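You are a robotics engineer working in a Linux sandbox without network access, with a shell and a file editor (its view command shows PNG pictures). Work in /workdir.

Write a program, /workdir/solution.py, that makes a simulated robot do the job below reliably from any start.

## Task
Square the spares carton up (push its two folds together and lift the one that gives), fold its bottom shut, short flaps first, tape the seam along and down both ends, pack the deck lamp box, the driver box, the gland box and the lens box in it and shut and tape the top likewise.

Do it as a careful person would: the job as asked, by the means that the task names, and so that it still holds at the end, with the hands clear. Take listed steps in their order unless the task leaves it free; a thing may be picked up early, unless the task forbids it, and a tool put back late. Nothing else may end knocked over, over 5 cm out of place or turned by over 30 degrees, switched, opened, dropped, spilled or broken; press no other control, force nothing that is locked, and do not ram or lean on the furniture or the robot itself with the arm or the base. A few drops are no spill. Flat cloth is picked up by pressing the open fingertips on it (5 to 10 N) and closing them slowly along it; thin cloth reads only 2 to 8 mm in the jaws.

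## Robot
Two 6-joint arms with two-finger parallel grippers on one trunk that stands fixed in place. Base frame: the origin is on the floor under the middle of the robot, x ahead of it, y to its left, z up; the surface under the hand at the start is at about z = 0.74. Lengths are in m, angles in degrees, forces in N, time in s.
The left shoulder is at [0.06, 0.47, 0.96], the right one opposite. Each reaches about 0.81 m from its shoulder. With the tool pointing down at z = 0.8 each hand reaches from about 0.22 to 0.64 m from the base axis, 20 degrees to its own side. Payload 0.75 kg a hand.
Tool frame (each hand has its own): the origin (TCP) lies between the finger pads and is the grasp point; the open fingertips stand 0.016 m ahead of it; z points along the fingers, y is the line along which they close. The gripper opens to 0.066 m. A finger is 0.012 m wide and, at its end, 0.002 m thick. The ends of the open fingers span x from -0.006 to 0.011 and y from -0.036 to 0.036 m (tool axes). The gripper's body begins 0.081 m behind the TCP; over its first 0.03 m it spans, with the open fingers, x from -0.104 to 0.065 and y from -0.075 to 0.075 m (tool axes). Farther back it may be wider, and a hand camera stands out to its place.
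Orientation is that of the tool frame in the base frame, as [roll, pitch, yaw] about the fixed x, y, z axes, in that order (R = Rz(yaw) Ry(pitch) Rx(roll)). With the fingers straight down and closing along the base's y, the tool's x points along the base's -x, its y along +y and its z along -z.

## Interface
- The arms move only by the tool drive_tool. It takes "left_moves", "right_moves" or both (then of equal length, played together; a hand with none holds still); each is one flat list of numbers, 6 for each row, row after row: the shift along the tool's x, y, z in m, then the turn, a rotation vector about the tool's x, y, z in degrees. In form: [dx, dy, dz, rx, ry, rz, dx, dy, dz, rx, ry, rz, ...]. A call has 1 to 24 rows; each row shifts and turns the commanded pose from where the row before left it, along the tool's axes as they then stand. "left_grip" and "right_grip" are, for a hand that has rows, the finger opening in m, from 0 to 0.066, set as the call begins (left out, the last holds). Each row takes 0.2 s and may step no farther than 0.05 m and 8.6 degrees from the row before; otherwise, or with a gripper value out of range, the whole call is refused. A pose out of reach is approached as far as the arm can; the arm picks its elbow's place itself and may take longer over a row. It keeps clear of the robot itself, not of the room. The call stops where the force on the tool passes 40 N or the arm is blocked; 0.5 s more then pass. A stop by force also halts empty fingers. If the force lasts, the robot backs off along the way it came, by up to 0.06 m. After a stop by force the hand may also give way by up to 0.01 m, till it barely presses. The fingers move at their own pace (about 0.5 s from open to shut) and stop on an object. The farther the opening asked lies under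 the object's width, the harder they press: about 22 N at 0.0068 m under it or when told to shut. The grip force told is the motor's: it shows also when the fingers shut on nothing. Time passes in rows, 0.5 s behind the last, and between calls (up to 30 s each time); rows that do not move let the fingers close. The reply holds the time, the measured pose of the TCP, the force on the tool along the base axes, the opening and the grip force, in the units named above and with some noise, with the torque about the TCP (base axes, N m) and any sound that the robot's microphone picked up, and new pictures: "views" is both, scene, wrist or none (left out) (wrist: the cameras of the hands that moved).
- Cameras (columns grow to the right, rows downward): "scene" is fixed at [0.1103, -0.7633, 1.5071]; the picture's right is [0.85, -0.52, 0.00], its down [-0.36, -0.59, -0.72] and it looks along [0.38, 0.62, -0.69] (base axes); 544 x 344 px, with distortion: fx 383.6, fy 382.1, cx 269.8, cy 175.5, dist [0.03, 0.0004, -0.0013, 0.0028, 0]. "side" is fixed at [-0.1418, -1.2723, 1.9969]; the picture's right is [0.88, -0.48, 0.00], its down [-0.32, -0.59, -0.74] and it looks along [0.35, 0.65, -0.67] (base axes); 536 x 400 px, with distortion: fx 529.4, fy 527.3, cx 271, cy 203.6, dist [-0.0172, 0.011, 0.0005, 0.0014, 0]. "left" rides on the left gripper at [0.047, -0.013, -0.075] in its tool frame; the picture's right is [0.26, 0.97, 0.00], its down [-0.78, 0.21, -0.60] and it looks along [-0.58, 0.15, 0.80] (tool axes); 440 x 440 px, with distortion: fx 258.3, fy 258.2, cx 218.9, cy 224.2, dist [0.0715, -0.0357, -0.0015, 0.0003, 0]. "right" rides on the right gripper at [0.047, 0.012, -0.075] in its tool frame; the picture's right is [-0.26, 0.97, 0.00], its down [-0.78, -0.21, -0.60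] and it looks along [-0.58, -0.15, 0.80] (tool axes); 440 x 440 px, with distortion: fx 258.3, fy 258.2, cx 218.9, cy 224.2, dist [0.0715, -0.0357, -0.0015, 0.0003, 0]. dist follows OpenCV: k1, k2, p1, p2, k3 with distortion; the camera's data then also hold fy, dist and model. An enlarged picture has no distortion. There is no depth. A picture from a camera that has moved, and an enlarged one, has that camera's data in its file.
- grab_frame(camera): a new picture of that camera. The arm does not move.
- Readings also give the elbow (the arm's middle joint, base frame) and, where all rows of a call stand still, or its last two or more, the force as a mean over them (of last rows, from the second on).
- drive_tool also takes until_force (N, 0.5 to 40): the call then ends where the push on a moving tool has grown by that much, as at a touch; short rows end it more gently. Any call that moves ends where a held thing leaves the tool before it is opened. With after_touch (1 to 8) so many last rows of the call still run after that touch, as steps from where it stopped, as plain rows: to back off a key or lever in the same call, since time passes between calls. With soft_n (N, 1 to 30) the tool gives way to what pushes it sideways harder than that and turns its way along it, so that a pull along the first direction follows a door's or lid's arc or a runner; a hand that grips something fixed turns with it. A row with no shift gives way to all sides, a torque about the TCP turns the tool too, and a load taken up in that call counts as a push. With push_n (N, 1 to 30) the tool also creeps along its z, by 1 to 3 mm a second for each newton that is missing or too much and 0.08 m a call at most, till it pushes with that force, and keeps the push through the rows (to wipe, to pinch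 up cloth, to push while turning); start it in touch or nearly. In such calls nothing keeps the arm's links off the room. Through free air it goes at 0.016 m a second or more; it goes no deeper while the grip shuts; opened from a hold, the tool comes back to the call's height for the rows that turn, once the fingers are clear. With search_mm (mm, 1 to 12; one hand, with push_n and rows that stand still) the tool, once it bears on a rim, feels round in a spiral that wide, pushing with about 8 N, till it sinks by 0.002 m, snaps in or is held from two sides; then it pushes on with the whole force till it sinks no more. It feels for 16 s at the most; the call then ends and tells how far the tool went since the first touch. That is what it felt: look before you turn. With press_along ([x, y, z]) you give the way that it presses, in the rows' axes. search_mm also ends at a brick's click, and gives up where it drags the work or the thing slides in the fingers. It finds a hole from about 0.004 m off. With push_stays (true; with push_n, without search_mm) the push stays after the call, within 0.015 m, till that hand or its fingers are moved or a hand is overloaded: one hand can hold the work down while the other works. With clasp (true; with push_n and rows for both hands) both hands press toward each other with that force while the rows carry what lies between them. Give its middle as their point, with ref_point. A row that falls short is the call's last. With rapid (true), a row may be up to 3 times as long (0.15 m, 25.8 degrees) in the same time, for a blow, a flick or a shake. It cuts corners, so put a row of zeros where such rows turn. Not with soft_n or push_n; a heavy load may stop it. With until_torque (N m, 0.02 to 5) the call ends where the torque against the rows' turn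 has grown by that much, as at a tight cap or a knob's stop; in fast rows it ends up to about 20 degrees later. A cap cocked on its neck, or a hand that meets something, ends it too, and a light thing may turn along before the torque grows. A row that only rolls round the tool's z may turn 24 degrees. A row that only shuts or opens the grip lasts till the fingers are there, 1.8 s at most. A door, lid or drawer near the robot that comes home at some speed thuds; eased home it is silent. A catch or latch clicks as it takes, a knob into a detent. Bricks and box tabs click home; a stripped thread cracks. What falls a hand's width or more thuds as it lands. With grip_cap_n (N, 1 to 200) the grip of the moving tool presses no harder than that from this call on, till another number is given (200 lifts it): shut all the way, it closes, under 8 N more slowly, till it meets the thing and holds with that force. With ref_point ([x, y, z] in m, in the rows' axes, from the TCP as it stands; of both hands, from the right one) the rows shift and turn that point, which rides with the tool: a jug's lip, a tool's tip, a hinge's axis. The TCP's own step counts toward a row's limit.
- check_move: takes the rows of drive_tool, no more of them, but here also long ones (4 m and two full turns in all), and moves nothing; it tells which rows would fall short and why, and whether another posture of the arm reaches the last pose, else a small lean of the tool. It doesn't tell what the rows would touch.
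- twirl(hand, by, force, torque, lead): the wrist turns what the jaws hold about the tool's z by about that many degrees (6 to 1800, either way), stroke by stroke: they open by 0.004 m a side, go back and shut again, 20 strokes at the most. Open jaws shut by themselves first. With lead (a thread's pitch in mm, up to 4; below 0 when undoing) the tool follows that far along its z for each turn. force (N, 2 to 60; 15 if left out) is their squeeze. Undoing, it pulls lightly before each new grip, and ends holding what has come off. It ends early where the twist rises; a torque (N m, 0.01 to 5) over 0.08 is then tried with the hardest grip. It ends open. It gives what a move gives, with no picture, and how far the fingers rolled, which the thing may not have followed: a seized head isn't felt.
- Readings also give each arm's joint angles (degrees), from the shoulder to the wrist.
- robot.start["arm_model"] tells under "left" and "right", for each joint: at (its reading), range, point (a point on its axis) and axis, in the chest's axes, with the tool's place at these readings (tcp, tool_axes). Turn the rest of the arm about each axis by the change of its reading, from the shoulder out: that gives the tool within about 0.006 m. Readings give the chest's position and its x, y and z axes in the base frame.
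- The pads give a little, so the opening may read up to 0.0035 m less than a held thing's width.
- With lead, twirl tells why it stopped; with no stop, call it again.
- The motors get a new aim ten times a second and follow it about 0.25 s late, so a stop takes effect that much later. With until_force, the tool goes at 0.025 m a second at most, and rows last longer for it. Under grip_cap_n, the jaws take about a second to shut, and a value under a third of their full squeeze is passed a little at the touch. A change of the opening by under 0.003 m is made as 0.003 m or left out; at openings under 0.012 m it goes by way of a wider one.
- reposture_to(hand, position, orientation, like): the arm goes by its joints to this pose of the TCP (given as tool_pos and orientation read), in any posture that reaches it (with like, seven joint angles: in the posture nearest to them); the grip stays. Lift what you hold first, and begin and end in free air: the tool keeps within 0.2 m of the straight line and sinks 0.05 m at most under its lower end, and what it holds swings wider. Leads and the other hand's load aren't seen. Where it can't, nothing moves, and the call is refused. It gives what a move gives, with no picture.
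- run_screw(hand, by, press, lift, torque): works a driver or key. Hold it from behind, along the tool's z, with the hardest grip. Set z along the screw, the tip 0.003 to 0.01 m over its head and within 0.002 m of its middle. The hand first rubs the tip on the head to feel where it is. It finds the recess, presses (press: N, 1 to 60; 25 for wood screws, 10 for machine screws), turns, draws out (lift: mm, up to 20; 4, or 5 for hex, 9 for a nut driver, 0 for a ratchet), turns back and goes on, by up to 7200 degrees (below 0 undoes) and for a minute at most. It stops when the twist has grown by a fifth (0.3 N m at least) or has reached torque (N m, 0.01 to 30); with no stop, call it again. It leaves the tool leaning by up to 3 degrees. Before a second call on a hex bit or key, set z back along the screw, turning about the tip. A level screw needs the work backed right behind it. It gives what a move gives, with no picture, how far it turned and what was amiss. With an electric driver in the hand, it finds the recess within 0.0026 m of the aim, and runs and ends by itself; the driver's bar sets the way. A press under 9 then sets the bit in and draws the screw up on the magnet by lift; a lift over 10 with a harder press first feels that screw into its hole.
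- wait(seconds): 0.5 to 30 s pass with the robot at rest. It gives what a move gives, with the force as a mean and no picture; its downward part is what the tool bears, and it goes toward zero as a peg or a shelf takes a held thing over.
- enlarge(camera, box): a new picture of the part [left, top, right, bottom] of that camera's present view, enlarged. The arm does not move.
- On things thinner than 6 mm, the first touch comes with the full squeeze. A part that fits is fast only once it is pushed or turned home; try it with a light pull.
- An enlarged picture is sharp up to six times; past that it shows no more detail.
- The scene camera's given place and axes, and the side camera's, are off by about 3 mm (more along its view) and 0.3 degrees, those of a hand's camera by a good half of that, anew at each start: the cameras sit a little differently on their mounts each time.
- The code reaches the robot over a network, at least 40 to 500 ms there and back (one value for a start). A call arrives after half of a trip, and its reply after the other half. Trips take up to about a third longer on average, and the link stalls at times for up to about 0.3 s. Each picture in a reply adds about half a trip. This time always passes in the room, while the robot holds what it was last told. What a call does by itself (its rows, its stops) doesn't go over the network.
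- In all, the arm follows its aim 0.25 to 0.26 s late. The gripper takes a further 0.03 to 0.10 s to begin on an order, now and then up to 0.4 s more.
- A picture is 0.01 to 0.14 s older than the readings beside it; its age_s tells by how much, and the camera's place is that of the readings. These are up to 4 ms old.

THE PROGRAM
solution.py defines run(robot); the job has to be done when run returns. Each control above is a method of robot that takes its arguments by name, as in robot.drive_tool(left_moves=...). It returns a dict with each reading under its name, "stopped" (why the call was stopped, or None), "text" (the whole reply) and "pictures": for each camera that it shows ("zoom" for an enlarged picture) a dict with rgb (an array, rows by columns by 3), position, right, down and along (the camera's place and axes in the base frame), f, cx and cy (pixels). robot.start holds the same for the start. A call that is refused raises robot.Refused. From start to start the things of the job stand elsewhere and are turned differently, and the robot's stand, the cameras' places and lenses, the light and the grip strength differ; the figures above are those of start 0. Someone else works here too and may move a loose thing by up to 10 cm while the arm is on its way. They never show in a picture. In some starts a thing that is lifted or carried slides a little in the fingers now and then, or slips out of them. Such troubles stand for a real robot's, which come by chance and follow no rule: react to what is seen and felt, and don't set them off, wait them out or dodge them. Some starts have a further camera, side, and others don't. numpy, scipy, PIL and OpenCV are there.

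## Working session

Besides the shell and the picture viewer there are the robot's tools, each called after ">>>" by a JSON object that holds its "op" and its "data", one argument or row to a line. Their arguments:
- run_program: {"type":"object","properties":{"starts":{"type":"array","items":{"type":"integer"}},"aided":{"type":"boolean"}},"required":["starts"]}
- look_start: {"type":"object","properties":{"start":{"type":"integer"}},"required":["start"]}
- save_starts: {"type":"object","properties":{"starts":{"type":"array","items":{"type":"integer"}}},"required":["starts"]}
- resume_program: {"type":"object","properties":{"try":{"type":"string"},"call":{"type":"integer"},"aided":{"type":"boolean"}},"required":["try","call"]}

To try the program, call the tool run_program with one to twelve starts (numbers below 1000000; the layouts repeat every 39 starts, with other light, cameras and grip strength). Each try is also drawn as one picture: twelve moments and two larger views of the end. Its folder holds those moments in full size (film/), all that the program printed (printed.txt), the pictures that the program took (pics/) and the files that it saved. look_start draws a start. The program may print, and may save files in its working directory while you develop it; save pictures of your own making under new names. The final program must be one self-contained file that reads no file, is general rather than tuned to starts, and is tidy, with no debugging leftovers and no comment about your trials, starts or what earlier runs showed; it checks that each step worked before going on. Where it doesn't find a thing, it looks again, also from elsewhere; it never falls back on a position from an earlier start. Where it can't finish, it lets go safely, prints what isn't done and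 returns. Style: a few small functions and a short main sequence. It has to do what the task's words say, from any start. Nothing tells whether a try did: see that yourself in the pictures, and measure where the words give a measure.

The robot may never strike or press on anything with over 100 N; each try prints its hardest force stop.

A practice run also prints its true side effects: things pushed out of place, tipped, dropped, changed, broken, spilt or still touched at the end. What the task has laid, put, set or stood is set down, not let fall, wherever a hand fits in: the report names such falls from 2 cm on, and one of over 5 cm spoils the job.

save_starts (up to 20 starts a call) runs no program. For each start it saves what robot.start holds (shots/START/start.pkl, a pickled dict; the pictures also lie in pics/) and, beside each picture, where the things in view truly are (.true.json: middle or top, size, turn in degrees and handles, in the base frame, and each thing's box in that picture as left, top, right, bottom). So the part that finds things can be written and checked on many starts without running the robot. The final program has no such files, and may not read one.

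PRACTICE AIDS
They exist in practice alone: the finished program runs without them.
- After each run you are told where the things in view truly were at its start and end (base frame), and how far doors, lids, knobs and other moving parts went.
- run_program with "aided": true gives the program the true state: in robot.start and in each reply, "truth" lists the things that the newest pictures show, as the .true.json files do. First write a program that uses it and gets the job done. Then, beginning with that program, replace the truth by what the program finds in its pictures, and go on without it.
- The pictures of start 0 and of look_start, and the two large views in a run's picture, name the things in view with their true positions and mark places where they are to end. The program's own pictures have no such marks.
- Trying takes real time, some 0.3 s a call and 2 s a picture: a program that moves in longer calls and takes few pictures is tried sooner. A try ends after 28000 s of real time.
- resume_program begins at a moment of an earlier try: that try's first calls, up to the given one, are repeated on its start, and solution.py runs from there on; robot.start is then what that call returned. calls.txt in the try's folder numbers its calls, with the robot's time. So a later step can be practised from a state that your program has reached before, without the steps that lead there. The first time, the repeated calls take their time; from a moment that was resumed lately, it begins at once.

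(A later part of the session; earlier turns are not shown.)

View /workdir/pics/t.png

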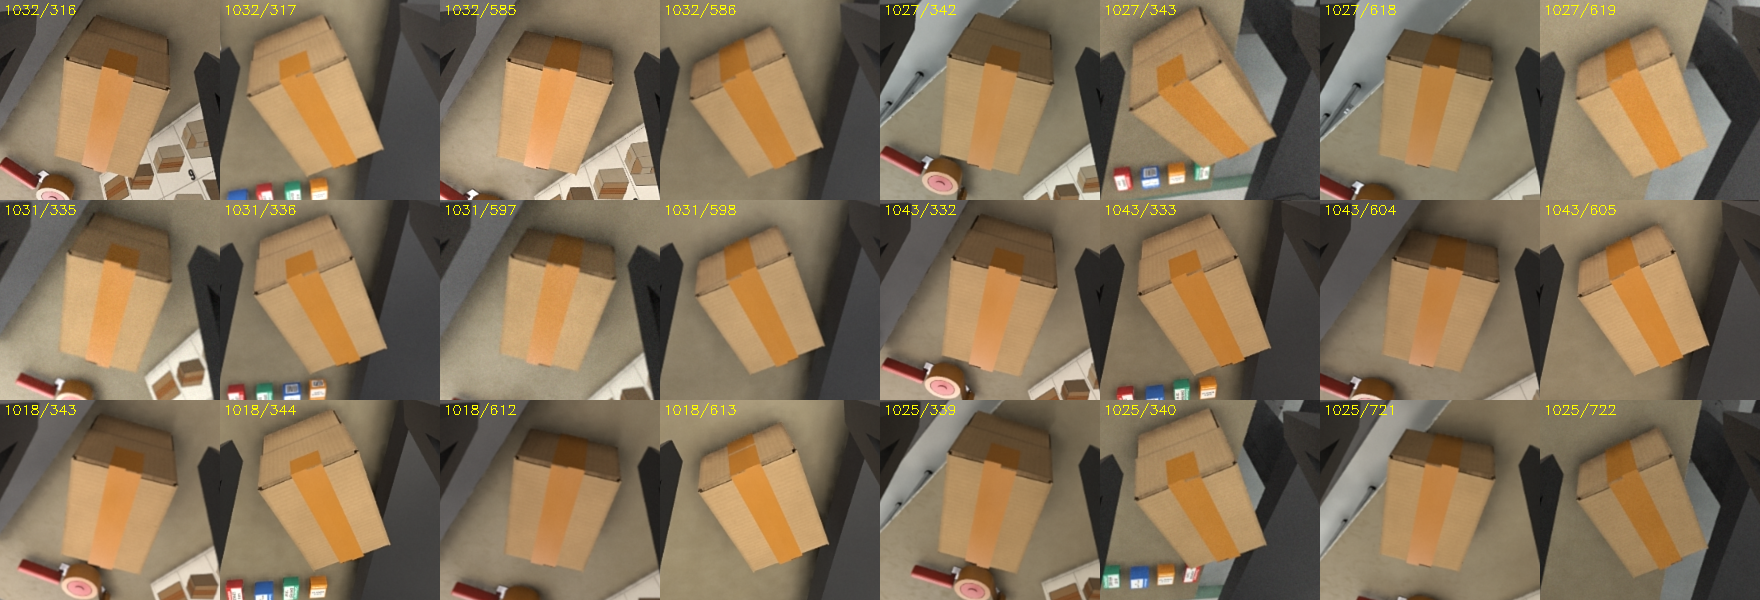

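>>> {"op": "run_program", "data": {
  "starts": [1040,1036,1014,1021,1052,1050,1029,1046,1048,1028,1038,1041],
  "aided": true
}}

```text
start 1040: the program ran to its end; ended at 912 s after 483 calls; force stops 1, the hardest at 44 N; side effects: none; picture: runs/094_start1040/film.png
truly, at the start (base frame, m): spares carton middle [0.273, -0.207, 0.742], turned -85.0 degrees; deck lamp box middle [0.318, 0.05, 0.761], turned 29.0 degrees; spares carton inside top [0.228, -0.21, 0.818], turned -85.0 degrees; driver box middle [0.52, 0.09, 0.755], turned -2.0 degrees; gland box middle [0.232, 0.228, 0.756], turned -76.0 degrees; lens box middle [0.444, 0.016, 0.753], turned -167.0 degrees; leaflet middle [0.56, -0.253, 0.873], turned -97.0 degrees; spares carton back top flap middle [0.374, -0.349, 0.751], turned to 0.0 degrees (shut 90.0, open 0.0); spares carton right top flap middle [0.373, -0.384, 0.744], turned to -0.0 degrees (shut 90.0, open 0.0); spares carton back wall middle [0.285, -0.356, 0.751], turned to 178.0 degrees (shut 90.0, open 0.0); spares carton right wall middle [0.288, -0.391, 0.744], turned to 2.0 degrees (shut 90.0, open 0.0); spares carton front top flap middle [0.361, -0.199, 0.742], turned to 0.0 degrees (shut 90.0, open 0.0); red tape gun middle [0.407, -0.575, 0.769], turned 8.0 degrees; spares carton left top flap middle [0.355, -0.165, 0.748], turned to 0.0 degrees (shut 90.0, open 0.0); spares carton back bottom flap middle [0.197, -0.363, 0.751], turned to 0.0 degrees (shut 90.0, open 0.0); spares carton right bottom flap middle [0.204, -0.398, 0.744], turned to -0.0 degrees (shut 90.0, open 0.0)
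truly, at the end (base frame, m): deck lamp box middle [0.523, 0.192, 0.764], turned 32.0 degrees; spares carton inside top [0.438, 0.07, 0.818], turned -35.0 degrees; driver box middle [0.503, 0.044, 0.781], turned -132.0 degrees; gland box middle [0.458, 0.134, 0.759], turned 139.0 degrees; lens box middle [0.507, 0.284, 0.755], turned 76.0 degrees; spares carton left wall middle [0.375, 0.169, 0.819], turned to 87.5 degrees (shut 90.0, open 0.0); spares carton left top flap middle [0.423, 0.238, 0.819], turned to -0.9 degrees (shut 90.0, open 0.0); spares carton back wall middle [0.469, 0.102, 0.895], turned to 92.5 degrees (shut 90.0, open 0.0); spares carton left bottom flap middle [0.379, 0.108, 0.817], turned to 89.7 degrees (shut 90.0, open 0.0); spares carton back top flap middle [0.52, 0.175, 0.895], turned to 0.6 degrees (shut 90.0, open 0.0); spares carton back bottom flap middle [0.44, 0.061, 0.857], turned to 90.0 degrees (shut 90.0, open 0.0); leaflet middle [0.57, -0.254, 0.873], turned -98.0 degrees; spares carton front bottom flap middle [0.434, 0.065, 0.78], turned to 90.0 degrees (shut 90.0, open 0.0)
truly, parts that move: spares carton back top flap turns from 90 (shut) to 0 (open) degrees: 0 at the start, -0.8 to 3 on the way, 0.6 at the end; spares carton right top flap turns from 90 (shut) to 0 (open) degrees: -0 at the start, -11.8 to -0 on the way, -0.9 at the end; spares carton back wall turns from 90 (shut) to 0 (open) degrees: 178 at the start, 45 to 178 on the way, 92.5 at the end; spares carton right wall turns from 90 (shut) to 0 (open) degrees: 2 at the start, 2 to 135 on the way, 87.5 at the end; spares carton front top flap turns from 90 (shut) to 0 (open) degrees: 0 at the start, -2 to 6.6 on the way, -0 at the end; spares carton left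 top flap turns from 90 (shut) to 0 (open) degrees: 0 at the start, -11.5 to 0 on the way, -0.9 at the end; spares carton back bottom flap turns from 90 (shut) to 0 (open) degrees: 0 at the start, 0 to 90.4 on the way, 90 at the end; spares carton right bottom flap turns from 90 (shut) to 0 (open) degrees: -0 at the start, -11.8 to 153 on the way, 89.7 at the end
Broke off: a move was cut short (stopped in row 10 (left hand): the force on the tool passed its limit at 44 N (the readings are from after the stop); the commanded pose is now the measured one).
Broke off: the lens box doesn't go down in the carton.

start 1036: the program ran to its end; ended at 1224 s after 636 calls; force stops 0; side effects: none; picture: runs/094_start1036/film.png
truly, at the start (base frame, m): spares carton middle [0.431, -0.069, 0.742], turned -79.0 degrees; deck lamp box middle [0.382, 0.276, 0.761], turned -120.0 degrees; spares carton inside top [0.387, -0.077, 0.818], turned -79.0 degrees; driver box middle [0.554, 0.178, 0.755], turned 97.0 degrees; gland box middle [0.392, 0.177, 0.756], turned -95.0 degrees; lens box middle [0.588, 0.088, 0.753], turned 1.0 degrees; spares carton front bottom flap middle [0.344, -0.086, 0.742], turned to 0.0 degrees (shut 90.0, open 0.0); spares carton back bottom flap middle [0.373, -0.233, 0.751], turned to 0.0 degrees (shut 90.0, open 0.0); spares carton left bottom flap middle [0.341, -0.051, 0.748], turned to 0.0 degrees (shut 90.0, open 0.0); spares carton back wall middle [0.46, -0.216, 0.751], turned to 178.0 degrees (shut 90.0, open 0.0); spares carton left wall middle [0.424, -0.034, 0.748], turned to 2.0 degrees (shut 90.0, open 0.0); spares carton front top flap middle [0.518, -0.052, 0.742], turned to 0.0 degrees (shut 90.0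, open 0.0); spares carton back top flap middle [0.547, -0.199, 0.751], turned to 0.0 degrees (shut 90.0, open 0.0); spares carton left top flap middle [0.508, -0.018, 0.748], turned to 0.0 degrees (shut 90.0, open 0.0); leaflet middle [0.751, -0.112, 0.873], turned -88.0 degrees; red tape gun middle [0.517, -0.502, 0.769], turned 26.0 degrees
truly, at the end (base frame, m): spares carton middle [0.436, -0.075, 0.792], turned -55.0 degrees; deck lamp box middle [0.325, -0.131, 0.767], turned 127.0 degrees; spares carton inside top [0.373, -0.119, 0.748], turned -55.0 degrees; driver box middle [0.447, -0.172, 0.762], turned -146.0 degrees; gland box middle [0.391, -0.079, 0.762], turned -55.0 degrees; lens box middle [0.411, -0.128, 0.759], turned 36.0 degrees; spares carton left top flap middle [0.333, -0.06, 0.839], turned to 90.6 degrees (shut 90.0, open 0.0); spares carton right top flap middle [0.416, -0.182, 0.839], turned to 90.1 degrees (shut 90.0, open 0.0); spares carton left wall middle [0.31, -0.03, 0.792], turned to 87.7 degrees (shut 90.0, open 0.0); spares carton right wall middle [0.439, -0.213, 0.792], turned to 87.7 degrees (shut 90.0, open 0.0); red tape gun middle [0.522, -0.51, 0.769], turned 25.0 degrees; spares carton back top flap middle [0.345, -0.146, 0.843], turned to 89.9 degrees (shut 90.0, open 0.0); spares carton front top flap middle [0.404, -0.097, 0.843], turned to 90.3 degrees (shut 90.0, open 0.0); spares carton left bottom flap middle [0.333, -0.06, 0.745], turned to 89.7 degrees (shut 90.0, open 0.0); spares carton back wall middle [0.314, -0.168, 0.792], turned to 92.3 degrees (shut 90.0, open 0.0); spares carton back bottom flap middle [0.345, -0.146, 0.742], turned to 90.0 degrees (shut 90.0, open 0.0)
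truly, parts that move: spares carton front bottom flap turns from 90 (shut) to 0 (open) degrees: 0 at the start, 0 to 90.3 on the way, 90 at the end; spares carton back bottom flap turns from 90 (shut) to 0 (open) degrees: 0 at the start, 0 to 90.3 on the way, 90 at the end; spares carton left bottom flap turns from 90 (shut) to 0 (open) degrees: 0 at the start, -11.4 to 147.4 on the way, 89.7 at the end; spares carton back wall turns from 90 (shut) to 0 (open) degrees: 178 at the start, 45 to 178 on the way, 92.3 at the end; spares carton left wall turns from 90 (shut) to 0 (open) degrees: 2 at the start, 2 to 135 on the way, 87.7 at the end; spares carton front top flap turns from 90 (shut) to 0 (open) degrees: 0 at the start, -0.1 to 90.3 on the way, 90.3 at the end; spares carton back top flap turns from 90 (shut) to 0 (open) degrees: 0 at the start, -0.1 to 90.3 on the way, 89.9 at the end; spares carton left top flap turns from 90 (shut) to 0 (open) degrees: 0 at the start, -10.5 to 150.2 on the way, 90.6 at the end
Broke off: the fingers missed the driver box.

start 1014: the program ran to its end; ended at 1305 s after 672 calls; force stops 0; side effects: none; picture: runs/094_start1014/film.png
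truly, at the start (base frame, m): spares carton middle [0.434, -0.234, 0.742], turned -100.0 degrees; deck lamp box middle [0.365, -0.034, 0.761], turned -167.0 degrees; spares carton inside top [0.39, -0.227, 0.818], turned -100.0 degrees; driver box middle [0.467, -0.026, 0.755], turned -89.0 degrees; gland box middle [0.399, 0.186, 0.756], turned -107.0 degrees; lens box middle [0.571, 0.065, 0.753], turned -167.0 degrees; spares carton back wall middle [0.409, -0.382, 0.751], turned to 178.0 degrees (shut 90.0, open 0.0); spares carton right wall middle [0.403, -0.417, 0.744], turned to 2.0 degrees (shut 90.0, open 0.0); spares carton back bottom flap middle [0.321, -0.367, 0.751], turned to 0.0 degrees (shut 90.0, open 0.0); spares carton back top flap middle [0.496, -0.397, 0.751], turned to 0.0 degrees (shut 90.0, open 0.0); spares carton right bottom flap middle [0.319, -0.402, 0.744], turned to -0.0 degrees (shut 90.0, open 0.0); spares carton right top flap middle [0.487, -0.431, 0.744], turned to -0.0 degrees (shut 90.0, open 0.0); spares carton left wall middle [0.439, -0.2, 0.748], turned to 2.0 degrees (shut 90.0, open 0.0); spares carton front bottom flap middle [0.346, -0.219, 0.742], turned to 0.0 degrees (shut 90.0, open 0.0); spares carton front top flap middle [0.521, -0.249, 0.742], turned to 0.0 degrees (shut 90.0, open 0.0); spares carton left bottom flap middle [0.356, -0.185, 0.748], turned to 0.0 degrees (shut 90.0, open 0.0)
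truly, at the end (base frame, m): spares carton middle [0.414, -0.074, 0.792], turned -57.0 degrees; deck lamp box middle [0.302, -0.123, 0.767], turned 36.0 degrees; spares carton inside top [0.35, -0.116, 0.748], turned -57.0 degrees; driver box middle [0.42, -0.171, 0.762], turned 34.0 degrees; gland box middle [0.364, -0.076, 0.762], turned -58.0 degrees; lens box middle [0.386, -0.123, 0.759], turned -144.0 degrees; spares carton left top flap middle [0.312, -0.057, 0.839], turned to 90.0 degrees (shut 90.0, open 0.0); spares carton right top flap middle [0.391, -0.181, 0.839], turned to 90.0 degrees (shut 90.0, open 0.0); spares carton left wall middle [0.29, -0.026, 0.792], turned to 87.8 degrees (shut 90.0, open 0.0); spares carton right wall middle [0.414, -0.212, 0.792], turned to 87.8 degrees (shut 90.0, open 0.0); spares carton back top flap middle [0.321, -0.142, 0.843], turned to 89.8 degrees (shut 90.0, open 0.0); spares carton front top flap middle [0.383, -0.095, 0.843], turned to 90.3 degrees (shut 90.0, open 0.0); spares carton left bottom flap middle [0.312, -0.057, 0.745], turned to 89.7 degrees (shut 90.0, open 0.0); spares carton right bottom flap middle [0.391, -0.181, 0.745], turned to 89.7 degrees (shut 90.0, open 0.0); spares carton back wall middle [0.289, -0.163, 0.792], turned to 92.2 degrees (shut 90.0, open 0.0); leaflet middle [0.782, -0.309, 0.873], turned -78.0 degrees
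truly, parts that move: spares carton back wall turns from 90 (shut) to 0 (open) degrees: 178 at the start, 45 to 178 on the way, 92.2 at the end; spares carton right wall turns from 90 (shut) to 0 (open) degrees: 2 at the start, 2 to 135 on the way, 87.8 at the end; spares carton back bottom flap turns from 90 (shut) to 0 (open) degrees: 0 at the start, 0 to 90.4 on the way, 90 at the end; spares carton back top flap turns from 90 (shut) to 0 (open) degrees: 0 at the start, -0.1 to 90.2 on the way, 89.8 at the end; spares carton right bottom flap turns from 90 (shut) to 0 (open) degrees: -0 at the start, -11.1 to 153.9 on the way, 89.7 at the end; spares carton right top flap turns from 90 (shut) to 0 (open) degrees: -0 at the start, -10.8 to 143.9 on the way, 90 at the end; spares carton left wall turns from 90 (shut) to 0 (open) degrees: 2 at the start, 2 to 135 on the way, 87.8 at the end; spares carton front bottom flap turns from 90 (shut) to 0 (open) degrees: 0 at the start, 0 to 90.3 on the way, 90 at the end

start 1021: the program ran to its end; ended at 887 s after 520 calls; force stops 3, the hardest at 46 N; side effects: wj carton left top is still touched; wj box lenses is still touched; wj carton front top is still touched; picture: runs/094_start1021/film.png
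truly, at the start (base frame, m): spares carton middle [0.497, -0.298, 0.742], turned -75.0 degrees; deck lamp box middle [0.387, -0.071, 0.761], turned -25.0 degrees; spares carton inside top [0.454, -0.309, 0.818], turned -75.0 degrees; driver box middle [0.601, 0.068, 0.755], turned 116.0 degrees; gland box middle [0.497, 0.003, 0.756], turned -151.0 degrees; lens box middle [0.612, -0.073, 0.753], turned -120.0 degrees; spares carton back bottom flap middle [0.45, -0.466, 0.751], turned to 0.0 degrees (shut 90.0, open 0.0); spares carton right bottom flap middle [0.463, -0.498, 0.744], turned to -0.0 degrees (shut 90.0, open 0.0); spares carton front bottom flap middle [0.411, -0.321, 0.742], turned to 0.0 degrees (shut 90.0, open 0.0); spares carton back wall middle [0.536, -0.443, 0.751], turned to 178.0 degrees (shut 90.0, open 0.0); spares carton left bottom flap middle [0.406, -0.286, 0.748], turned to 0.0 degrees (shut 90.0, open 0.0); spares carton left wall middle [0.488, -0.264, 0.748], turned to 2.0 degrees (shut 90.0, open 0.0); spares carton back top flap middle [0.622, -0.42, 0.751], turned to 0.0 degrees (shut 90.0, open 0.0); red tape gun middle [0.516, -0.667, 0.769], turned 0.0 degrees; spares carton front top flap middle [0.583, -0.275, 0.742], turned to 0.0 degrees (shut 90.0, open 0.0); spares carton left top flap middle [0.57, -0.242, 0.748], turned to 0.0 degrees (shut 90.0, open 0.0)
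truly, at the end (base frame, m): spares carton middle [0.598, 0.215, 0.792], turned -94.0 degrees; deck lamp box middle [0.484, 0.24, 0.767], turned 88.0 degrees; spares carton inside top [0.521, 0.22, 0.748], turned -94.0 degrees; driver box middle [0.551, 0.139, 0.762], turned 177.0 degrees; gland box middle [0.562, 0.242, 0.762], turned -96.0 degrees; lens box middle [0.566, 0.267, 0.825], turned -94.0 degrees; spares carton left top flap middle [0.529, 0.329, 0.878], turned to 0.0 degrees (shut 90.0, open 0.0); spares carton front top flap middle [0.604, 0.215, 0.881], turned to -8.8 degrees (shut 90.0, open 0.0); spares carton left wall middle [0.528, 0.329, 0.793], turned to 87.5 degrees (shut 90.0, open 0.0); spares carton left bottom flap middle [0.527, 0.291, 0.746], turned to 89.7 degrees (shut 90.0, open 0.0); spares carton front bottom flap middle [0.559, 0.218, 0.742], turned to 90.0 degrees (shut 90.0, open 0.0); spares carton back top flap middle [0.444, 0.219, 0.882], turned to -1.3 degrees (shut 90.0, open 0.0); spares carton back wall middle [0.444, 0.219, 0.793], turned to 92.5 degrees (shut 90.0, open 0.0); spares carton back bottom flap middle [0.482, 0.217, 0.742], turned to 89.9 degrees (shut 90.0, open 0.0); spares carton right bottom flap middle [0.514, 0.144, 0.746], turned to 89.7 degrees (shut 90.0, open 0.0); spares carton right top flap middle [0.514, 0.105, 0.878], turned to -1.0 degrees (shut 90.0, open 0.0)
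truly, parts that move: spares carton back bottom flap turns from 90 (shut) to 0 (open) degrees: 0 at the start, 0 to 90.4 on the way, 89.9 at the end; spares carton right bottom flap turns from 90 (shut) to 0 (open) degrees: -0 at the start, -11.5 to 153.7 on the way, 89.7 at the end; spares carton front bottom flap turns from 90 (shut) to 0 (open) degrees: 0 at the start, 0 to 90.4 on the way, 90 at the end; spares carton back wall turns from 90 (shut) to 0 (open) degrees: 178 at the start, 45 to 178 on the way, 92.5 at the end; spares carton left bottom flap turns from 90 (shut) to 0 (open) degrees: 0 at the start, -12.1 to 152.5 on the way, 89.7 at the end; spares carton left wall turns from 90 (shut) to 0 (open) degrees: 2 at the start, 2 to 135 on the way, 87.5 at the end; spares carton back top flap turns from 90 (shut) to 0 (open) degrees: 0 at the start, -1.5 to 3.6 on the way, -1.3 at the end; spares carton front top flap turns from 90 (shut) to 0 (open) degrees: 0 at the start, -9.5 to 6.1 on the way, -8.8 at the end
Broke off: the lens box doesn't go down in the carton.

start 1052: the program ran to its end; ended at 1522 s after 790 calls; force stops 0; side effects: none; picture: runs/094_start1052/film.png
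truly, at the start (base frame, m): spares carton middle [0.396, -0.298, 0.742], turned -109.0 degrees; deck lamp box middle [0.509, -0.122, 0.761], turned -151.0 degrees; spares carton inside top [0.354, -0.283, 0.818], turned -109.0 degrees; driver box middle [0.353, 0.03, 0.755], turned -166.0 degrees; gland box middle [0.22, 0.06, 0.756], turned -149.0 degrees; lens box middle [0.546, -0.049, 0.753], turned -3.0 degrees; spares carton back top flap middle [0.431, -0.468, 0.751], turned to 0.0 degrees (shut 90.0, open 0.0); spares carton back wall middle [0.347, -0.439, 0.751], turned to 178.0 degrees (shut 90.0, open 0.0); spares carton front top flap middle [0.48, -0.327, 0.742], turned to 0.0 degrees (shut 90.0, open 0.0); spares carton right wall middle [0.335, -0.473, 0.744], turned to 2.0 degrees (shut 90.0, open 0.0); leaflet middle [0.714, -0.35, 0.873], turned -90.0 degrees; spares carton left top flap middle [0.487, -0.292, 0.748], turned to 0.0 degrees (shut 90.0, open 0.0); red tape gun middle [0.354, -0.686, 0.769], turned 10.0 degrees; spares carton left wall middle [0.407, -0.264, 0.748], turned to 2.0 degrees (shut 90.0, open 0.0); spares carton left bottom flap middle [0.327, -0.237, 0.748], turned to 0.0 degrees (shut 90.0, open 0.0); spares carton back bottom flap middle [0.263, -0.41, 0.751], turned to 0.0 degrees (shut 90.0, open 0.0)
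truly, at the end (base frame, m): spares carton middle [0.387, -0.112, 0.792], turned -67.0 degrees; deck lamp box middle [0.276, -0.142, 0.767], turned 25.0 degrees; spares carton inside top [0.316, -0.142, 0.748], turned -67.0 degrees; driver box middle [0.376, -0.213, 0.762], turned -155.0 degrees; gland box middle [0.339, -0.11, 0.762], turned -66.0 degrees; lens box middle [0.353, -0.161, 0.759], turned 25.0 degrees; spares carton left top flap middle [0.29, -0.076, 0.839], turned to 90.0 degrees (shut 90.0, open 0.0); spares carton right top flap middle [0.345, -0.213, 0.839], turned to 90.0 degrees (shut 90.0, open 0.0); spares carton left wall middle [0.274, -0.042, 0.792], turned to 87.6 degrees (shut 90.0, open 0.0); spares carton right wall middle [0.361, -0.248, 0.792], turned to 87.6 degrees (shut 90.0, open 0.0); spares carton front top flap middle [0.352, -0.127, 0.843], turned to 90.3 degrees (shut 90.0, open 0.0); spares carton back top flap middle [0.283, -0.163, 0.843], turned to 89.8 degrees (shut 90.0, open 0.0); spares carton left bottom flap middle [0.29, -0.076, 0.745], turned to 89.7 degrees (shut 90.0, open 0.0); spares carton back wall middle [0.248, -0.178, 0.792], turned to 92.4 degrees (shut 90.0, open 0.0); red tape gun middle [0.347, -0.693, 0.769], turned 8.0 degrees; leaflet middle [0.714, -0.35, 0.873], turned -90.0 degrees
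truly, parts that move: spares carton back top flap turns from 90 (shut) to 0 (open) degrees: 0 at the start, -0.7 to 90.3 on the way, 89.8 at the end; spares carton back wall turns from 90 (shut) to 0 (open) degrees: 178 at the start, 45 to 178 on the way, 92.4 at the end; spares carton front top flap turns from 90 (shut) to 0 (open) degrees: 0 at the start, -1 to 90.3 on the way, 90.3 at the end; spares carton right wall turns from 90 (shut) to 0 (open) degrees: 2 at the start, 2 to 135 on the way, 87.6 at the end; spares carton left top flap turns from 90 (shut) to 0 (open) degrees: 0 at the start, -10.4 to 150.3 on the way, 90 at the end; spares carton left wall turns from 90 (shut) to 0 (open) degrees: 2 at the start, 2 to 135 on the way, 87.6 at the end; spares carton left bottom flap turns from 90 (shut) to 0 (open) degrees: 0 at the start, -9.7 to 147.5 on the way, 89.7 at the end; spares carton back bottom flap turns from 90 (shut) to 0 (open) degrees: 0 at the start, 0 to 90.4 on the way, 90 at the end
Broke off: the fingers missed the driver box.

start 1050: the program ran to its end; ended at 1356 s after 757 calls; force stops 0; side effects: none; picture: runs/094_start1050/film.png
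truly, at the start (base frame, m): spares carton middle [0.34, -0.165, 0.742], turned -66.0 degrees; deck lamp box middle [0.241, 0.052, 0.761], turned 103.0 degrees; spares carton inside top [0.3, -0.183, 0.818], turned -66.0 degrees; driver box middle [0.28, 0.209, 0.755], turned 161.0 degrees; gland box middle [0.494, 0.114, 0.756], turned 93.0 degrees; lens box middle [0.361, 0.1, 0.753], turned 151.0 degrees; spares carton left wall middle [0.326, -0.133, 0.748], turned to 2.0 degrees (shut 90.0, open 0.0); spares carton back wall middle [0.402, -0.301, 0.751], turned to 178.0 degrees (shut 90.0, open 0.0); spares carton front top flap middle [0.421, -0.128, 0.742], turned to 0.0 degrees (shut 90.0, open 0.0); spares carton left top flap middle [0.403, -0.098, 0.748], turned to 0.0 degrees (shut 90.0, open 0.0); spares carton front bottom flap middle [0.26, -0.202, 0.742], turned to 0.0 degrees (shut 90.0, open 0.0); spares carton left bottom flap middle [0.249, -0.168, 0.748], turned to 0.0 degrees (shut 90.0, open 0.0); spares carton back top flap middle [0.483, -0.264, 0.751], turned to 0.0 degrees (shut 90.0, open 0.0); spares carton back bottom flap middle [0.322, -0.338, 0.751], turned to 0.0 degrees (shut 90.0, open 0.0); leaflet middle [0.717, -0.128, 0.873], turned -91.0 degrees; red tape gun middle [0.45, -0.536, 0.769], turned 16.0 degrees
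truly, at the end (base frame, m): spares carton middle [0.385, -0.111, 0.792], turned -64.0 degrees; deck lamp box middle [0.267, -0.147, 0.767], turned 27.0 degrees; spares carton inside top [0.316, -0.145, 0.748], turned -64.0 degrees; driver box middle [0.375, -0.214, 0.762], turned -152.0 degrees; gland box middle [0.328, -0.111, 0.762], turned 114.0 degrees; lens box middle [0.349, -0.162, 0.759], turned -154.0 degrees; spares carton left top flap middle [0.285, -0.08, 0.839], turned to 90.0 degrees (shut 90.0, open 0.0); spares carton right top flap middle [0.348, -0.213, 0.839], turned to 90.0 degrees (shut 90.0, open 0.0); spares carton left wall middle [0.267, -0.046, 0.792], turned to 88.3 degrees (shut 90.0, open 0.0); spares carton right wall middle [0.366, -0.247, 0.792], turned to 88.3 degrees (shut 90.0, open 0.0); red tape gun middle [0.45, -0.542, 0.769], turned 14.0 degrees; spares carton back top flap middle [0.283, -0.165, 0.843], turned to 89.9 degrees (shut 90.0, open 0.0); spares carton front top flap middle [0.35, -0.128, 0.843], turned to 90.3 degrees (shut 90.0, open 0.0); spares carton left bottom flap middle [0.285, -0.08, 0.745], turned to 89.7 degrees (shut 90.0, open 0.0); spares carton back wall middle [0.248, -0.182, 0.792], turned to 91.7 degrees (shut 90.0, open 0.0); spares carton back bottom flap middle [0.283, -0.165, 0.742], turned to 90.0 degrees (shut 90.0, open 0.0)
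truly, parts that move: spares carton left wall turns from 90 (shut) to 0 (open) degrees: 2 at the start, 2 to 135 on the way, 88.3 at the end; spares carton back wall turns from 90 (shut) to 0 (open) degrees: 178 at the start, 45 to 178 on the way, 91.7 at the end; spares carton front top flap turns from 90 (shut) to 0 (open) degrees: 0 at the start, -0.3 to 90.3 on the way, 90.3 at the end; spares carton left top flap turns from 90 (shut) to 0 (open) degrees: 0 at the start, -11.2 to 150.2 on the way, 90 at the end; spares carton front bottom flap turns from 90 (shut) to 0 (open) degrees: 0 at the start, 0 to 90.3 on the way, 90 at the end; spares carton left bottom flap turns from 90 (shut) to 0 (open) degrees: 0 at the start, -10.7 to 146.5 on the way, 89.7 at the end; spares carton back top flap turns from 90 (shut) to 0 (open) degrees: 0 at the start, -0.7 to 90.3 on the way, 89.9 at the end; spares carton back bottom flap turns from 90 (shut) to 0 (open) degrees: 0 at the start, 0 to 90.4 on the way, 90 at the end
Broke off: a move was cut short (stopped (right hand): the held thing left the tool; the commanded pose is now the measured one).

start 1029: the program ran to its end; ended at 1261 s after 647 calls; force stops 0; side effects: none; picture: runs/094_start1029/film.png
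truly, at the start (base frame, m): spares carton middle [0.48, -0.175, 0.742], turned -90.0 degrees; deck lamp box middle [0.535, 0.166, 0.761], turned 38.0 degrees; spares carton inside top [0.435, -0.175, 0.818], turned -90.0 degrees; driver box middle [0.539, -0.014, 0.755], turned -96.0 degrees; gland box middle [0.376, 0.207, 0.756], turned -118.0 degrees; lens box middle [0.44, 0.045, 0.753], turned 56.0 degrees; spares carton front bottom flap middle [0.391, -0.175, 0.742], turned to 0.0 degrees (shut 90.0, open 0.0); spares carton back bottom flap middle [0.391, -0.325, 0.751], turned to 0.0 degrees (shut 90.0, open 0.0); spares carton left bottom flap middle [0.395, -0.14, 0.748], turned to 0.0 degrees (shut 90.0, open 0.0); spares carton right bottom flap middle [0.395, -0.36, 0.744], turned to -0.0 degrees (shut 90.0, open 0.0); spares carton back wall middle [0.48, -0.325, 0.751], turned to 178.0 degrees (shut 90.0, open 0.0); spares carton left wall middle [0.48, -0.14, 0.748], turned to 2.0 degrees (shut 90.0, open 0.0); spares carton right wall middle [0.48, -0.36, 0.744], turned to 2.0 degrees (shut 90.0, open 0.0); spares carton front top flap middle [0.569, -0.175, 0.742], turned to 0.0 degrees (shut 90.0, open 0.0); spares carton left top flap middle [0.565, -0.14, 0.748], turned to 0.0 degrees (shut 90.0, open 0.0); spares carton back top flap middle [0.569, -0.325, 0.751], turned to 0.0 degrees (shut 90.0, open 0.0)
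truly, at the end (base frame, m): spares carton middle [0.439, -0.075, 0.792], turned -55.0 degrees; deck lamp box middle [0.33, -0.127, 0.767], turned -144.0 degrees; spares carton inside top [0.377, -0.119, 0.748], turned -55.0 degrees; driver box middle [0.45, -0.174, 0.762], turned 34.0 degrees; gland box middle [0.39, -0.079, 0.762], turned -57.0 degrees; lens box middle [0.415, -0.127, 0.759], turned -144.0 degrees; spares carton right top flap middle [0.419, -0.183, 0.839], turned to 90.4 degrees (shut 90.0, open 0.0); spares carton left top flap middle [0.337, -0.061, 0.838], turned to 92.0 degrees (shut 90.0, open 0.0); spares carton left wall middle [0.314, -0.03, 0.792], turned to 87.5 degrees (shut 90.0, open 0.0); spares carton right wall middle [0.443, -0.213, 0.792], turned to 87.5 degrees (shut 90.0, open 0.0); spares carton back top flap middle [0.349, -0.147, 0.843], turned to 89.9 degrees (shut 90.0, open 0.0); spares carton front top flap middle [0.408, -0.097, 0.843], turned to 90.4 degrees (shut 90.0, open 0.0); spares carton right bottom flap middle [0.419, -0.183, 0.745], turned to 89.7 degrees (shut 90.0, open 0.0); spares carton left bottom flap middle [0.337, -0.061, 0.745], turned to 89.7 degrees (shut 90.0, open 0.0); spares carton back wall middle [0.317, -0.168, 0.792], turned to 92.5 degrees (shut 90.0, open 0.0); red tape gun middle [0.511, -0.594, 0.769], turned 8.0 degrees
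truly, parts that move: spares carton front bottom flap turns from 90 (shut) to 0 (open) degrees: 0 at the start, 0 to 90.3 on the way, 90 at the end; spares carton back bottom flap turns from 90 (shut) to 0 (open) degrees: 0 at the start, 0 to 90.4 on the way, 90 at the end; spares carton left bottom flap turns from 90 (shut) to 0 (open) degrees: 0 at the start, -11.2 to 146.7 on the way, 89.7 at the end; spares carton right bottom flap turns from 90 (shut) to 0 (open) degrees: -0 at the start, -10.9 to 154 on the way, 89.7 at the end; spares carton back wall turns from 90 (shut) to 0 (open) degrees: 178 at the start, 45 to 178 on the way, 92.5 at the end; spares carton left wall turns from 90 (shut) to 0 (open) degrees: 2 at the start, 2 to 135 on the way, 87.5 at the end; spares carton right wall turns from 90 (shut) to 0 (open) degrees: 2 at the start, 2 to 135 on the way, 87.5 at the end; spares carton front top flap turns from 90 (shut) to 0 (open) degrees: 0 at the start, 0 to 90.4 on the way, 90.4 at the end

start 1046: the program ran to its end; ended at 761 s after 407 calls; force stops 0; side effects: none; picture: runs/094_start1046/film.png
truly, at the start (base frame, m): spares carton middle [0.447, -0.157, 0.742], turned -83.0 degrees; deck lamp box middle [0.496, 0.138, 0.761], turned 96.0 degrees; spares carton inside top [0.403, -0.162, 0.818], turned -83.0 degrees; driver box middle [0.637, 0.247, 0.755], turned 37.0 degrees; gland box middle [0.405, 0.18, 0.756], turned -146.0 degrees; lens box middle [0.511, 0.032, 0.753], turned -110.0 degrees; spares carton left bottom flap middle [0.359, -0.133, 0.748], turned to 0.0 degrees (shut 90.0, open 0.0); spares carton front bottom flap middle [0.359, -0.168, 0.742], turned to 0.0 degrees (shut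 90.0, open 0.0); spares carton left wall middle [0.443, -0.122, 0.748], turned to 2.0 degrees (shut 90.0, open 0.0); spares carton back bottom flap middle [0.377, -0.317, 0.751], turned to 0.0 degrees (shut 90.0, open 0.0); spares carton back wall middle [0.466, -0.306, 0.751], turned to 178.0 degrees (shut 90.0, open 0.0); spares carton left top flap middle [0.527, -0.112, 0.748], turned to 0.0 degrees (shut 90.0, open 0.0); spares carton front top flap middle [0.535, -0.146, 0.742], turned to 0.0 degrees (shut 90.0, open 0.0); spares carton right wall middle [0.47, -0.341, 0.744], turned to 2.0 degrees (shut 90.0, open 0.0); spares carton back top flap middle [0.554, -0.295, 0.751], turned to 0.0 degrees (shut 90.0, open 0.0)
truly, at the end (base frame, m): spares carton middle [0.327, -0.19, 0.866], turned -48.0 degrees; deck lamp box middle [0.348, 0.286, 0.761], turned -2.0 degrees; spares carton inside top [0.384, -0.139, 0.911], turned -48.0 degrees; driver box middle [0.514, 0.287, 0.755], turned -91.0 degrees; gland box middle [0.429, 0.288, 0.756], turned 179.0 degrees; lens box middle [0.6, 0.284, 0.753], turned -91.0 degrees; spares carton front bottom flap middle [0.355, -0.165, 0.917], turned to 90.2 degrees (shut 90.0, open 0.0); spares carton right bottom flap middle [0.436, -0.195, 0.911], turned to 92.7 degrees (shut 90.0, open 0.0); spares carton left bottom flap middle [0.336, -0.087, 0.913], turned to 90.3 degrees (shut 90.0, open 0.0); spares carton back bottom flap middle [0.417, -0.118, 0.917], turned to 90.3 degrees (shut 90.0, open 0.0); spares carton right wall middle [0.461, -0.225, 0.866], turned to 87.5 degrees (shut 90.0, open 0.0); spares carton left wall middle [0.312, -0.058, 0.866], turned to 87.5 degrees (shut 90.0, open 0.0); spares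 carton back wall middle [0.446, -0.093, 0.866], turned to 92.5 degrees (shut 90.0, open 0.0); spares carton front top flap middle [0.327, -0.19, 0.778], turned to 0.9 degrees (shut 90.0, open 0.0); spares carton right top flap middle [0.461, -0.225, 0.782], turned to -0.0 degrees (shut 90.0, open 0.0); spares carton left top flap middle [0.312, -0.058, 0.782], turned to 0.0 degrees (shut 90.0, open 0.0)
truly, parts that move: spares carton left bottom flap turns from 90 (shut) to 0 (open) degrees: 0 at the start, -12.7 to 146.9 on the way, 90.3 at the end; spares carton front bottom flap turns from 90 (shut) to 0 (open) degrees: 0 at the start, 0 to 90.3 on the way, 90.2 at the end; spares carton left wall turns from 90 (shut) to 0 (open) degrees: 2 at the start, 2 to 135 on the way, 87.5 at the end; spares carton back bottom flap turns from 90 (shut) to 0 (open) degrees: 0 at the start, 0 to 90.3 on the way, 90.3 at the end; spares carton back wall turns from 90 (shut) to 0 (open) degrees: 178 at the start, 45 to 178 on the way, 92.5 at the end; spares carton left top flap turns from 90 (shut) to 0 (open) degrees: 0 at the start, 0 to 0 on the way, 0 at the end; spares carton front top flap turns from 90 (shut) to 0 (open) degrees: 0 at the start, 0 to 5.8 on the way, 0.9 at the end; spares carton right wall turns from 90 (shut) to 0 (open) degrees: 2 at the start, 2 to 135 on the way, 87.5 at the end
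Broke off: the fingers missed the gland box.
Broke off: a move was cut short (out of reach).
Broke off: a move was cut short (out of reach).
Broke off: a move was cut short (out of reach).
Broke off: a move was cut short (out of reach).
Broke off: a move was cut short (out of reach).

start 1048: the program ran to its end; ended at 597 s after 308 calls; force stops 0; side effects: wj carton back bottom is still touched; wj gun is still touched; picture: runs/094_start1048/film.png
truly, at the start (base frame, m): spares carton middle [0.485, -0.167, 0.742], turned -89.0 degrees; deck lamp box middle [0.269, 0.015, 0.761], turned -114.0 degrees; spares carton inside top [0.441, -0.168, 0.818], turned -89.0 degrees; driver box middle [0.298, 0.187, 0.755], turned -112.0 degrees; gland box middle [0.515, 0.129, 0.756], turned 15.0 degrees; lens box middle [0.631, 0.069, 0.753], turned 157.0 degrees; spares carton back bottom flap middle [0.399, -0.319, 0.751], turned to 0.0 degrees (shut 90.0, open 0.0); spares carton front bottom flap middle [0.396, -0.169, 0.742], turned to 0.0 degrees (shut 90.0, open 0.0); spares carton left bottom flap middle [0.4, -0.134, 0.748], turned to 0.0 degrees (shut 90.0, open 0.0); spares carton right bottom flap middle [0.403, -0.354, 0.744], turned to -0.0 degrees (shut 90.0, open 0.0); spares carton back wall middle [0.488, -0.317, 0.751], turned to 178.0 degrees (shut 90.0, open 0.0); spares carton left wall middle [0.485, -0.132, 0.748], turned to 2.0 degrees (shut 90.0, open 0.0); spares carton right wall middle [0.488, -0.353, 0.744], turned to 2.0 degrees (shut 90.0, open 0.0); spares carton back top flap middle [0.577, -0.316, 0.751], turned to 0.0 degrees (shut 90.0, open 0.0); spares carton front top flap middle [0.574, -0.166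, 0.742], turned to 0.0 degrees (shut 90.0, open 0.0); spares carton left top flap middle [0.569, -0.131, 0.748], turned to 0.0 degrees (shut 90.0, open 0.0)
truly, at the end (base frame, m): spares carton middle [0.256, -0.172, 0.866], turned -64.0 degrees; deck lamp box middle [0.452, 0.284, 0.761], turned 179.0 degrees; spares carton inside top [0.325, -0.138, 0.911], turned -64.0 degrees; driver box middle [0.285, 0.284, 0.755], turned -90.0 degrees; gland box middle [0.372, 0.284, 0.756], turned -1.0 degrees; lens box middle [0.535, 0.283, 0.753], turned 90.0 degrees; spares carton back bottom flap middle [0.362, -0.127, 0.917], turned to 90.4 degrees (shut 90.0, open 0.0); red tape gun middle [0.477, -0.564, 1.032], turned 0.0 degrees; spares carton back wall middle [0.396, -0.11, 0.866], turned to 92.6 degrees (shut 90.0, open 0.0); spares carton left bottom flap middle [0.292, -0.076, 0.913], turned to 90.6 degrees (shut 90.0, open 0.0); spares carton front bottom flap middle [0.29, -0.155, 0.917], turned to 90.2 degrees (shut 90.0, open 0.0); spares carton left wall middle [0.277, -0.041, 0.866], turned to 87.4 degrees (shut 90.0, open 0.0); spares carton right bottom flap middle [0.36, -0.207, 0.911], turned to 93.0 degrees (shut 90.0, open 0.0); spares carton back top flap middle [0.396, -0.11, 0.778], turned to -0.1 degrees (shut 90.0, open 0.0); spares carton right wall middle [0.375, -0.242, 0.866], turned to 87.4 degrees (shut 90.0, open 0.0); spares carton left top flap middle [0.277, -0.041, 0.781], turned to 0.0 degrees (shut 90.0, open 0.0)
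truly, parts that move: spares carton back bottom flap turns from 90 (shut) to 0 (open) degrees: 0 at the start, 0 to 90.4 on the way, 90.4 at the end; spares carton front bottom flap turns from 90 (shut) to 0 (open) degrees: 0 at the start, 0 to 90.3 on the way, 90.2 at the end; spares carton left bottom flap turns from 90 (shut) to 0 (open) degrees: 0 at the start, -10 to 145.8 on the way, 90.6 at the end; spares carton right bottom flap turns from 90 (shut) to 0 (open) degrees: -0 at the start, -10.1 to 154 on the way, 93 at the end; spares carton back wall turns from 90 (shut) to 0 (open) degrees: 178 at the start, 45 to 178 on the way, 92.6 at the end; spares carton left wall turns from 90 (shut) to 0 (open) degrees: 2 at the start, 2 to 135 on the way, 87.4 at the end; spares carton right wall turns from 90 (shut) to 0 (open) degrees: 2 at the start, 2 to 135 on the way, 87.4 at the end; spares carton back top flap turns from 90 (shut) to 0 (open) degrees: 0 at the start, -0.4 to 2.5 on the way, -0.1 at the end
Broke off: the fingers missed the gland box.
Broke off: the right arm can't get to a place.

start 1028: the program ran to its end; ended at 1289 s after 662 calls; force stops 0; side effects: none; picture: runs/094_start1028/film.png
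truly, at the start (base frame, m): spares carton middle [0.386, -0.14, 0.742], turned -53.0 degrees; deck lamp box middle [0.598, 0.063, 0.761], turned 60.0 degrees; spares carton inside top [0.35, -0.166, 0.818], turned -53.0 degrees; driver box middle [0.596, -0.051, 0.755], turned -23.0 degrees; gland box middle [0.398, 0.214, 0.756], turned 122.0 degrees; lens box middle [0.497, 0.059, 0.753], turned 24.0 degrees; spares carton back bottom flap middle [0.404, -0.313, 0.751], turned to 0.0 degrees (shut 90.0, open 0.0); spares carton right bottom flap middle [0.428, -0.339, 0.744], turned to -0.0 degrees (shut 90.0, open 0.0); spares carton back wall middle [0.475, -0.26, 0.751], turned to 178.0 degrees (shut 90.0, open 0.0); spares carton front bottom flap middle [0.315, -0.192, 0.742], turned to 0.0 degrees (shut 90.0, open 0.0); spares carton left bottom flap middle [0.297, -0.162, 0.748], turned to 0.0 degrees (shut 90.0, open 0.0); spares carton left wall middle [0.365, -0.111, 0.748], turned to 2.0 degrees (shut 90.0, open 0.0); spares carton left top flap middle [0.433, -0.061, 0.748], turned to 0.0 degrees (shut 90.0, open 0.0); spares carton back top flap middle [0.547, -0.207, 0.751], turned to 0.0 degrees (shut 90.0, open 0.0); spares carton front top flap middle [0.457, -0.087, 0.742], turned to 0.0 degrees (shut 90.0, open 0.0); red tape gun middle [0.52, -0.571, 0.769], turned 31.0 degrees
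truly, at the end (base frame, m): spares carton middle [0.424, -0.089, 0.792], turned -60.0 degrees; deck lamp box middle [0.31, -0.133, 0.767], turned -149.0 degrees; spares carton inside top [0.357, -0.127, 0.748], turned -60.0 degrees; driver box middle [0.426, -0.189, 0.762], turned 30.0 degrees; gland box middle [0.377, -0.092, 0.762], turned 117.0 degrees; lens box middle [0.395, -0.141, 0.759], turned 31.0 degrees; spares carton left top flap middle [0.323, -0.065, 0.838], turned to 92.5 degrees (shut 90.0, open 0.0); spares carton right top flap middle [0.394, -0.195, 0.839], turned to 90.5 degrees (shut 90.0, open 0.0); spares carton left wall middle [0.303, -0.033, 0.792], turned to 87.5 degrees (shut 90.0, open 0.0); spares carton right wall middle [0.414, -0.227, 0.792], turned to 87.5 degrees (shut 90.0, open 0.0); spares carton back top flap middle [0.327, -0.152, 0.843], turned to 89.9 degrees (shut 90.0, open 0.0); spares carton front top flap middle [0.39, -0.108, 0.843], turned to 90.4 degrees (shut 90.0, open 0.0); red tape gun middle [0.518, -0.581, 0.769], turned 29.0 degrees; spares carton left bottom flap middle [0.323, -0.065, 0.745], turned to 89.7 degrees (shut 90.0, open 0.0); spares carton back wall middle [0.293, -0.171, 0.792], turned to 92.5 degrees (shut 90.0, open 0.0); spares carton front bottom flap middle [0.39, -0.108, 0.742], turned to 90.0 degrees (shut 90.0, open 0.0)
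truly, parts that move: spares carton back bottom flap turns from 90 (shut) to 0 (open) degrees: 0 at the start, 0 to 90.4 on the way, 90 at the end; spares carton right bottom flap turns from 90 (shut) to 0 (open) degrees: -0 at the start, -11.3 to 153.5 on the way, 89.7 at the end; spares carton back wall turns from 90 (shut) to 0 (open) degrees: 178 at the start, 45 to 178 on the way, 92.5 at the end; spares carton front bottom flap turns from 90 (shut) to 0 (open) degrees: 0 at the start, 0 to 90.3 on the way, 90 at the end; spares carton left bottom flap turns from 90 (shut) to 0 (open) degrees: 0 at the start, -10.5 to 146.8 on the way, 89.7 at the end; spares carton left wall turns from 90 (shut) to 0 (open) degrees: 2 at the start, 2 to 135 on the way, 87.5 at the end; spares carton left top flap turns from 90 (shut) to 0 (open) degrees: 0 at the start, -11.1 to 153.1 on the way, 92.5 at the end; spares carton back top flap turns from 90 (shut) to 0 (open) degrees: 0 at the start, -0.3 to 90.3 on the way, 89.9 at the end
Broke off: a move was cut short (stopped in row 9 (right hand): the held thing left the tool; the commanded pose is now the measured one).

start 1038: the program ran to its end; ended at 1204 s after 683 calls; force stops 0; side effects: none; picture: runs/094_start1038/film.png
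truly, at the start (base frame, m): spares carton middle [0.458, -0.149, 0.742], turned -87.0 degrees; deck lamp box middle [0.38, 0.061, 0.761], turned -162.0 degrees; spares carton inside top [0.413, -0.152, 0.818], turned -87.0 degrees; driver box middle [0.463, 0.025, 0.755], turned -79.0 degrees; gland box middle [0.562, 0.067, 0.756], turned -96.0 degrees; lens box middle [0.618, 0.202, 0.753], turned 140.0 degrees; spares carton back bottom flap middle [0.377, -0.304, 0.751], turned to 0.0 degrees (shut 90.0, open 0.0); spares carton back wall middle [0.466, -0.299, 0.751], turned to 178.0 degrees (shut 90.0, open 0.0); spares carton right bottom flap middle [0.383, -0.339, 0.744], turned to -0.0 degrees (shut 90.0, open 0.0); spares carton front bottom flap middle [0.369, -0.154, 0.742], turned to 0.0 degrees (shut 90.0, open 0.0); spares carton left bottom flap middle [0.371, -0.119, 0.748], turned to 0.0 degrees (shut 90.0, open 0.0); spares carton right wall middle [0.468, -0.334, 0.744], turned to 2.0 degrees (shut 90.0, open 0.0); spares carton left wall middle [0.456, -0.114, 0.748], turned to 2.0 degrees (shut 90.0, open 0.0); spares carton back top flap middle [0.554, -0.294, 0.751], turned to 0.0 degrees (shut 90.0, open 0.0); spares carton front top flap middle [0.546, -0.144, 0.742], turned to 0.0 degrees (shut 90.0, open 0.0); spares carton left top flap middle [0.54, -0.109, 0.748], turned to 0.0 degrees (shut 90.0, open 0.0)
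truly, at the end (base frame, m): spares carton middle [0.417, -0.088, 0.792], turned -58.0 degrees; deck lamp box middle [0.306, -0.134, 0.767], turned 33.0 degrees; spares carton inside top [0.352, -0.129, 0.748], turned -58.0 degrees; driver box middle [0.421, -0.189, 0.762], turned 32.0 degrees; gland box middle [0.366, -0.092, 0.762], turned -60.0 degrees; lens box middle [0.387, -0.141, 0.759], turned -146.0 degrees; spares carton left top flap middle [0.316, -0.068, 0.838], turned to 91.7 degrees (shut 90.0, open 0.0); spares carton right top flap middle [0.391, -0.195, 0.839], turned to 90.3 degrees (shut 90.0, open 0.0); spares carton left wall middle [0.294, -0.036, 0.792], turned to 87.6 degrees (shut 90.0, open 0.0); spares carton right wall middle [0.413, -0.226, 0.792], turned to 87.6 degrees (shut 90.0, open 0.0); spares carton front top flap middle [0.385, -0.108, 0.843], turned to 90.3 degrees (shut 90.0, open 0.0); spares carton back top flap middle [0.323, -0.154, 0.843], turned to 89.9 degrees (shut 90.0, open 0.0); spares carton left bottom flap middle [0.316, -0.068, 0.745], turned to 89.7 degrees (shut 90.0, open 0.0); spares carton right bottom flap middle [0.391, -0.195, 0.745], turned to 89.7 degrees (shut 90.0, open 0.0); spares carton back wall middle [0.29, -0.174, 0.792], turned to 92.4 degrees (shut 90.0, open 0.0); red tape gun middle [0.497, -0.62, 0.769], turned 31.0 degrees
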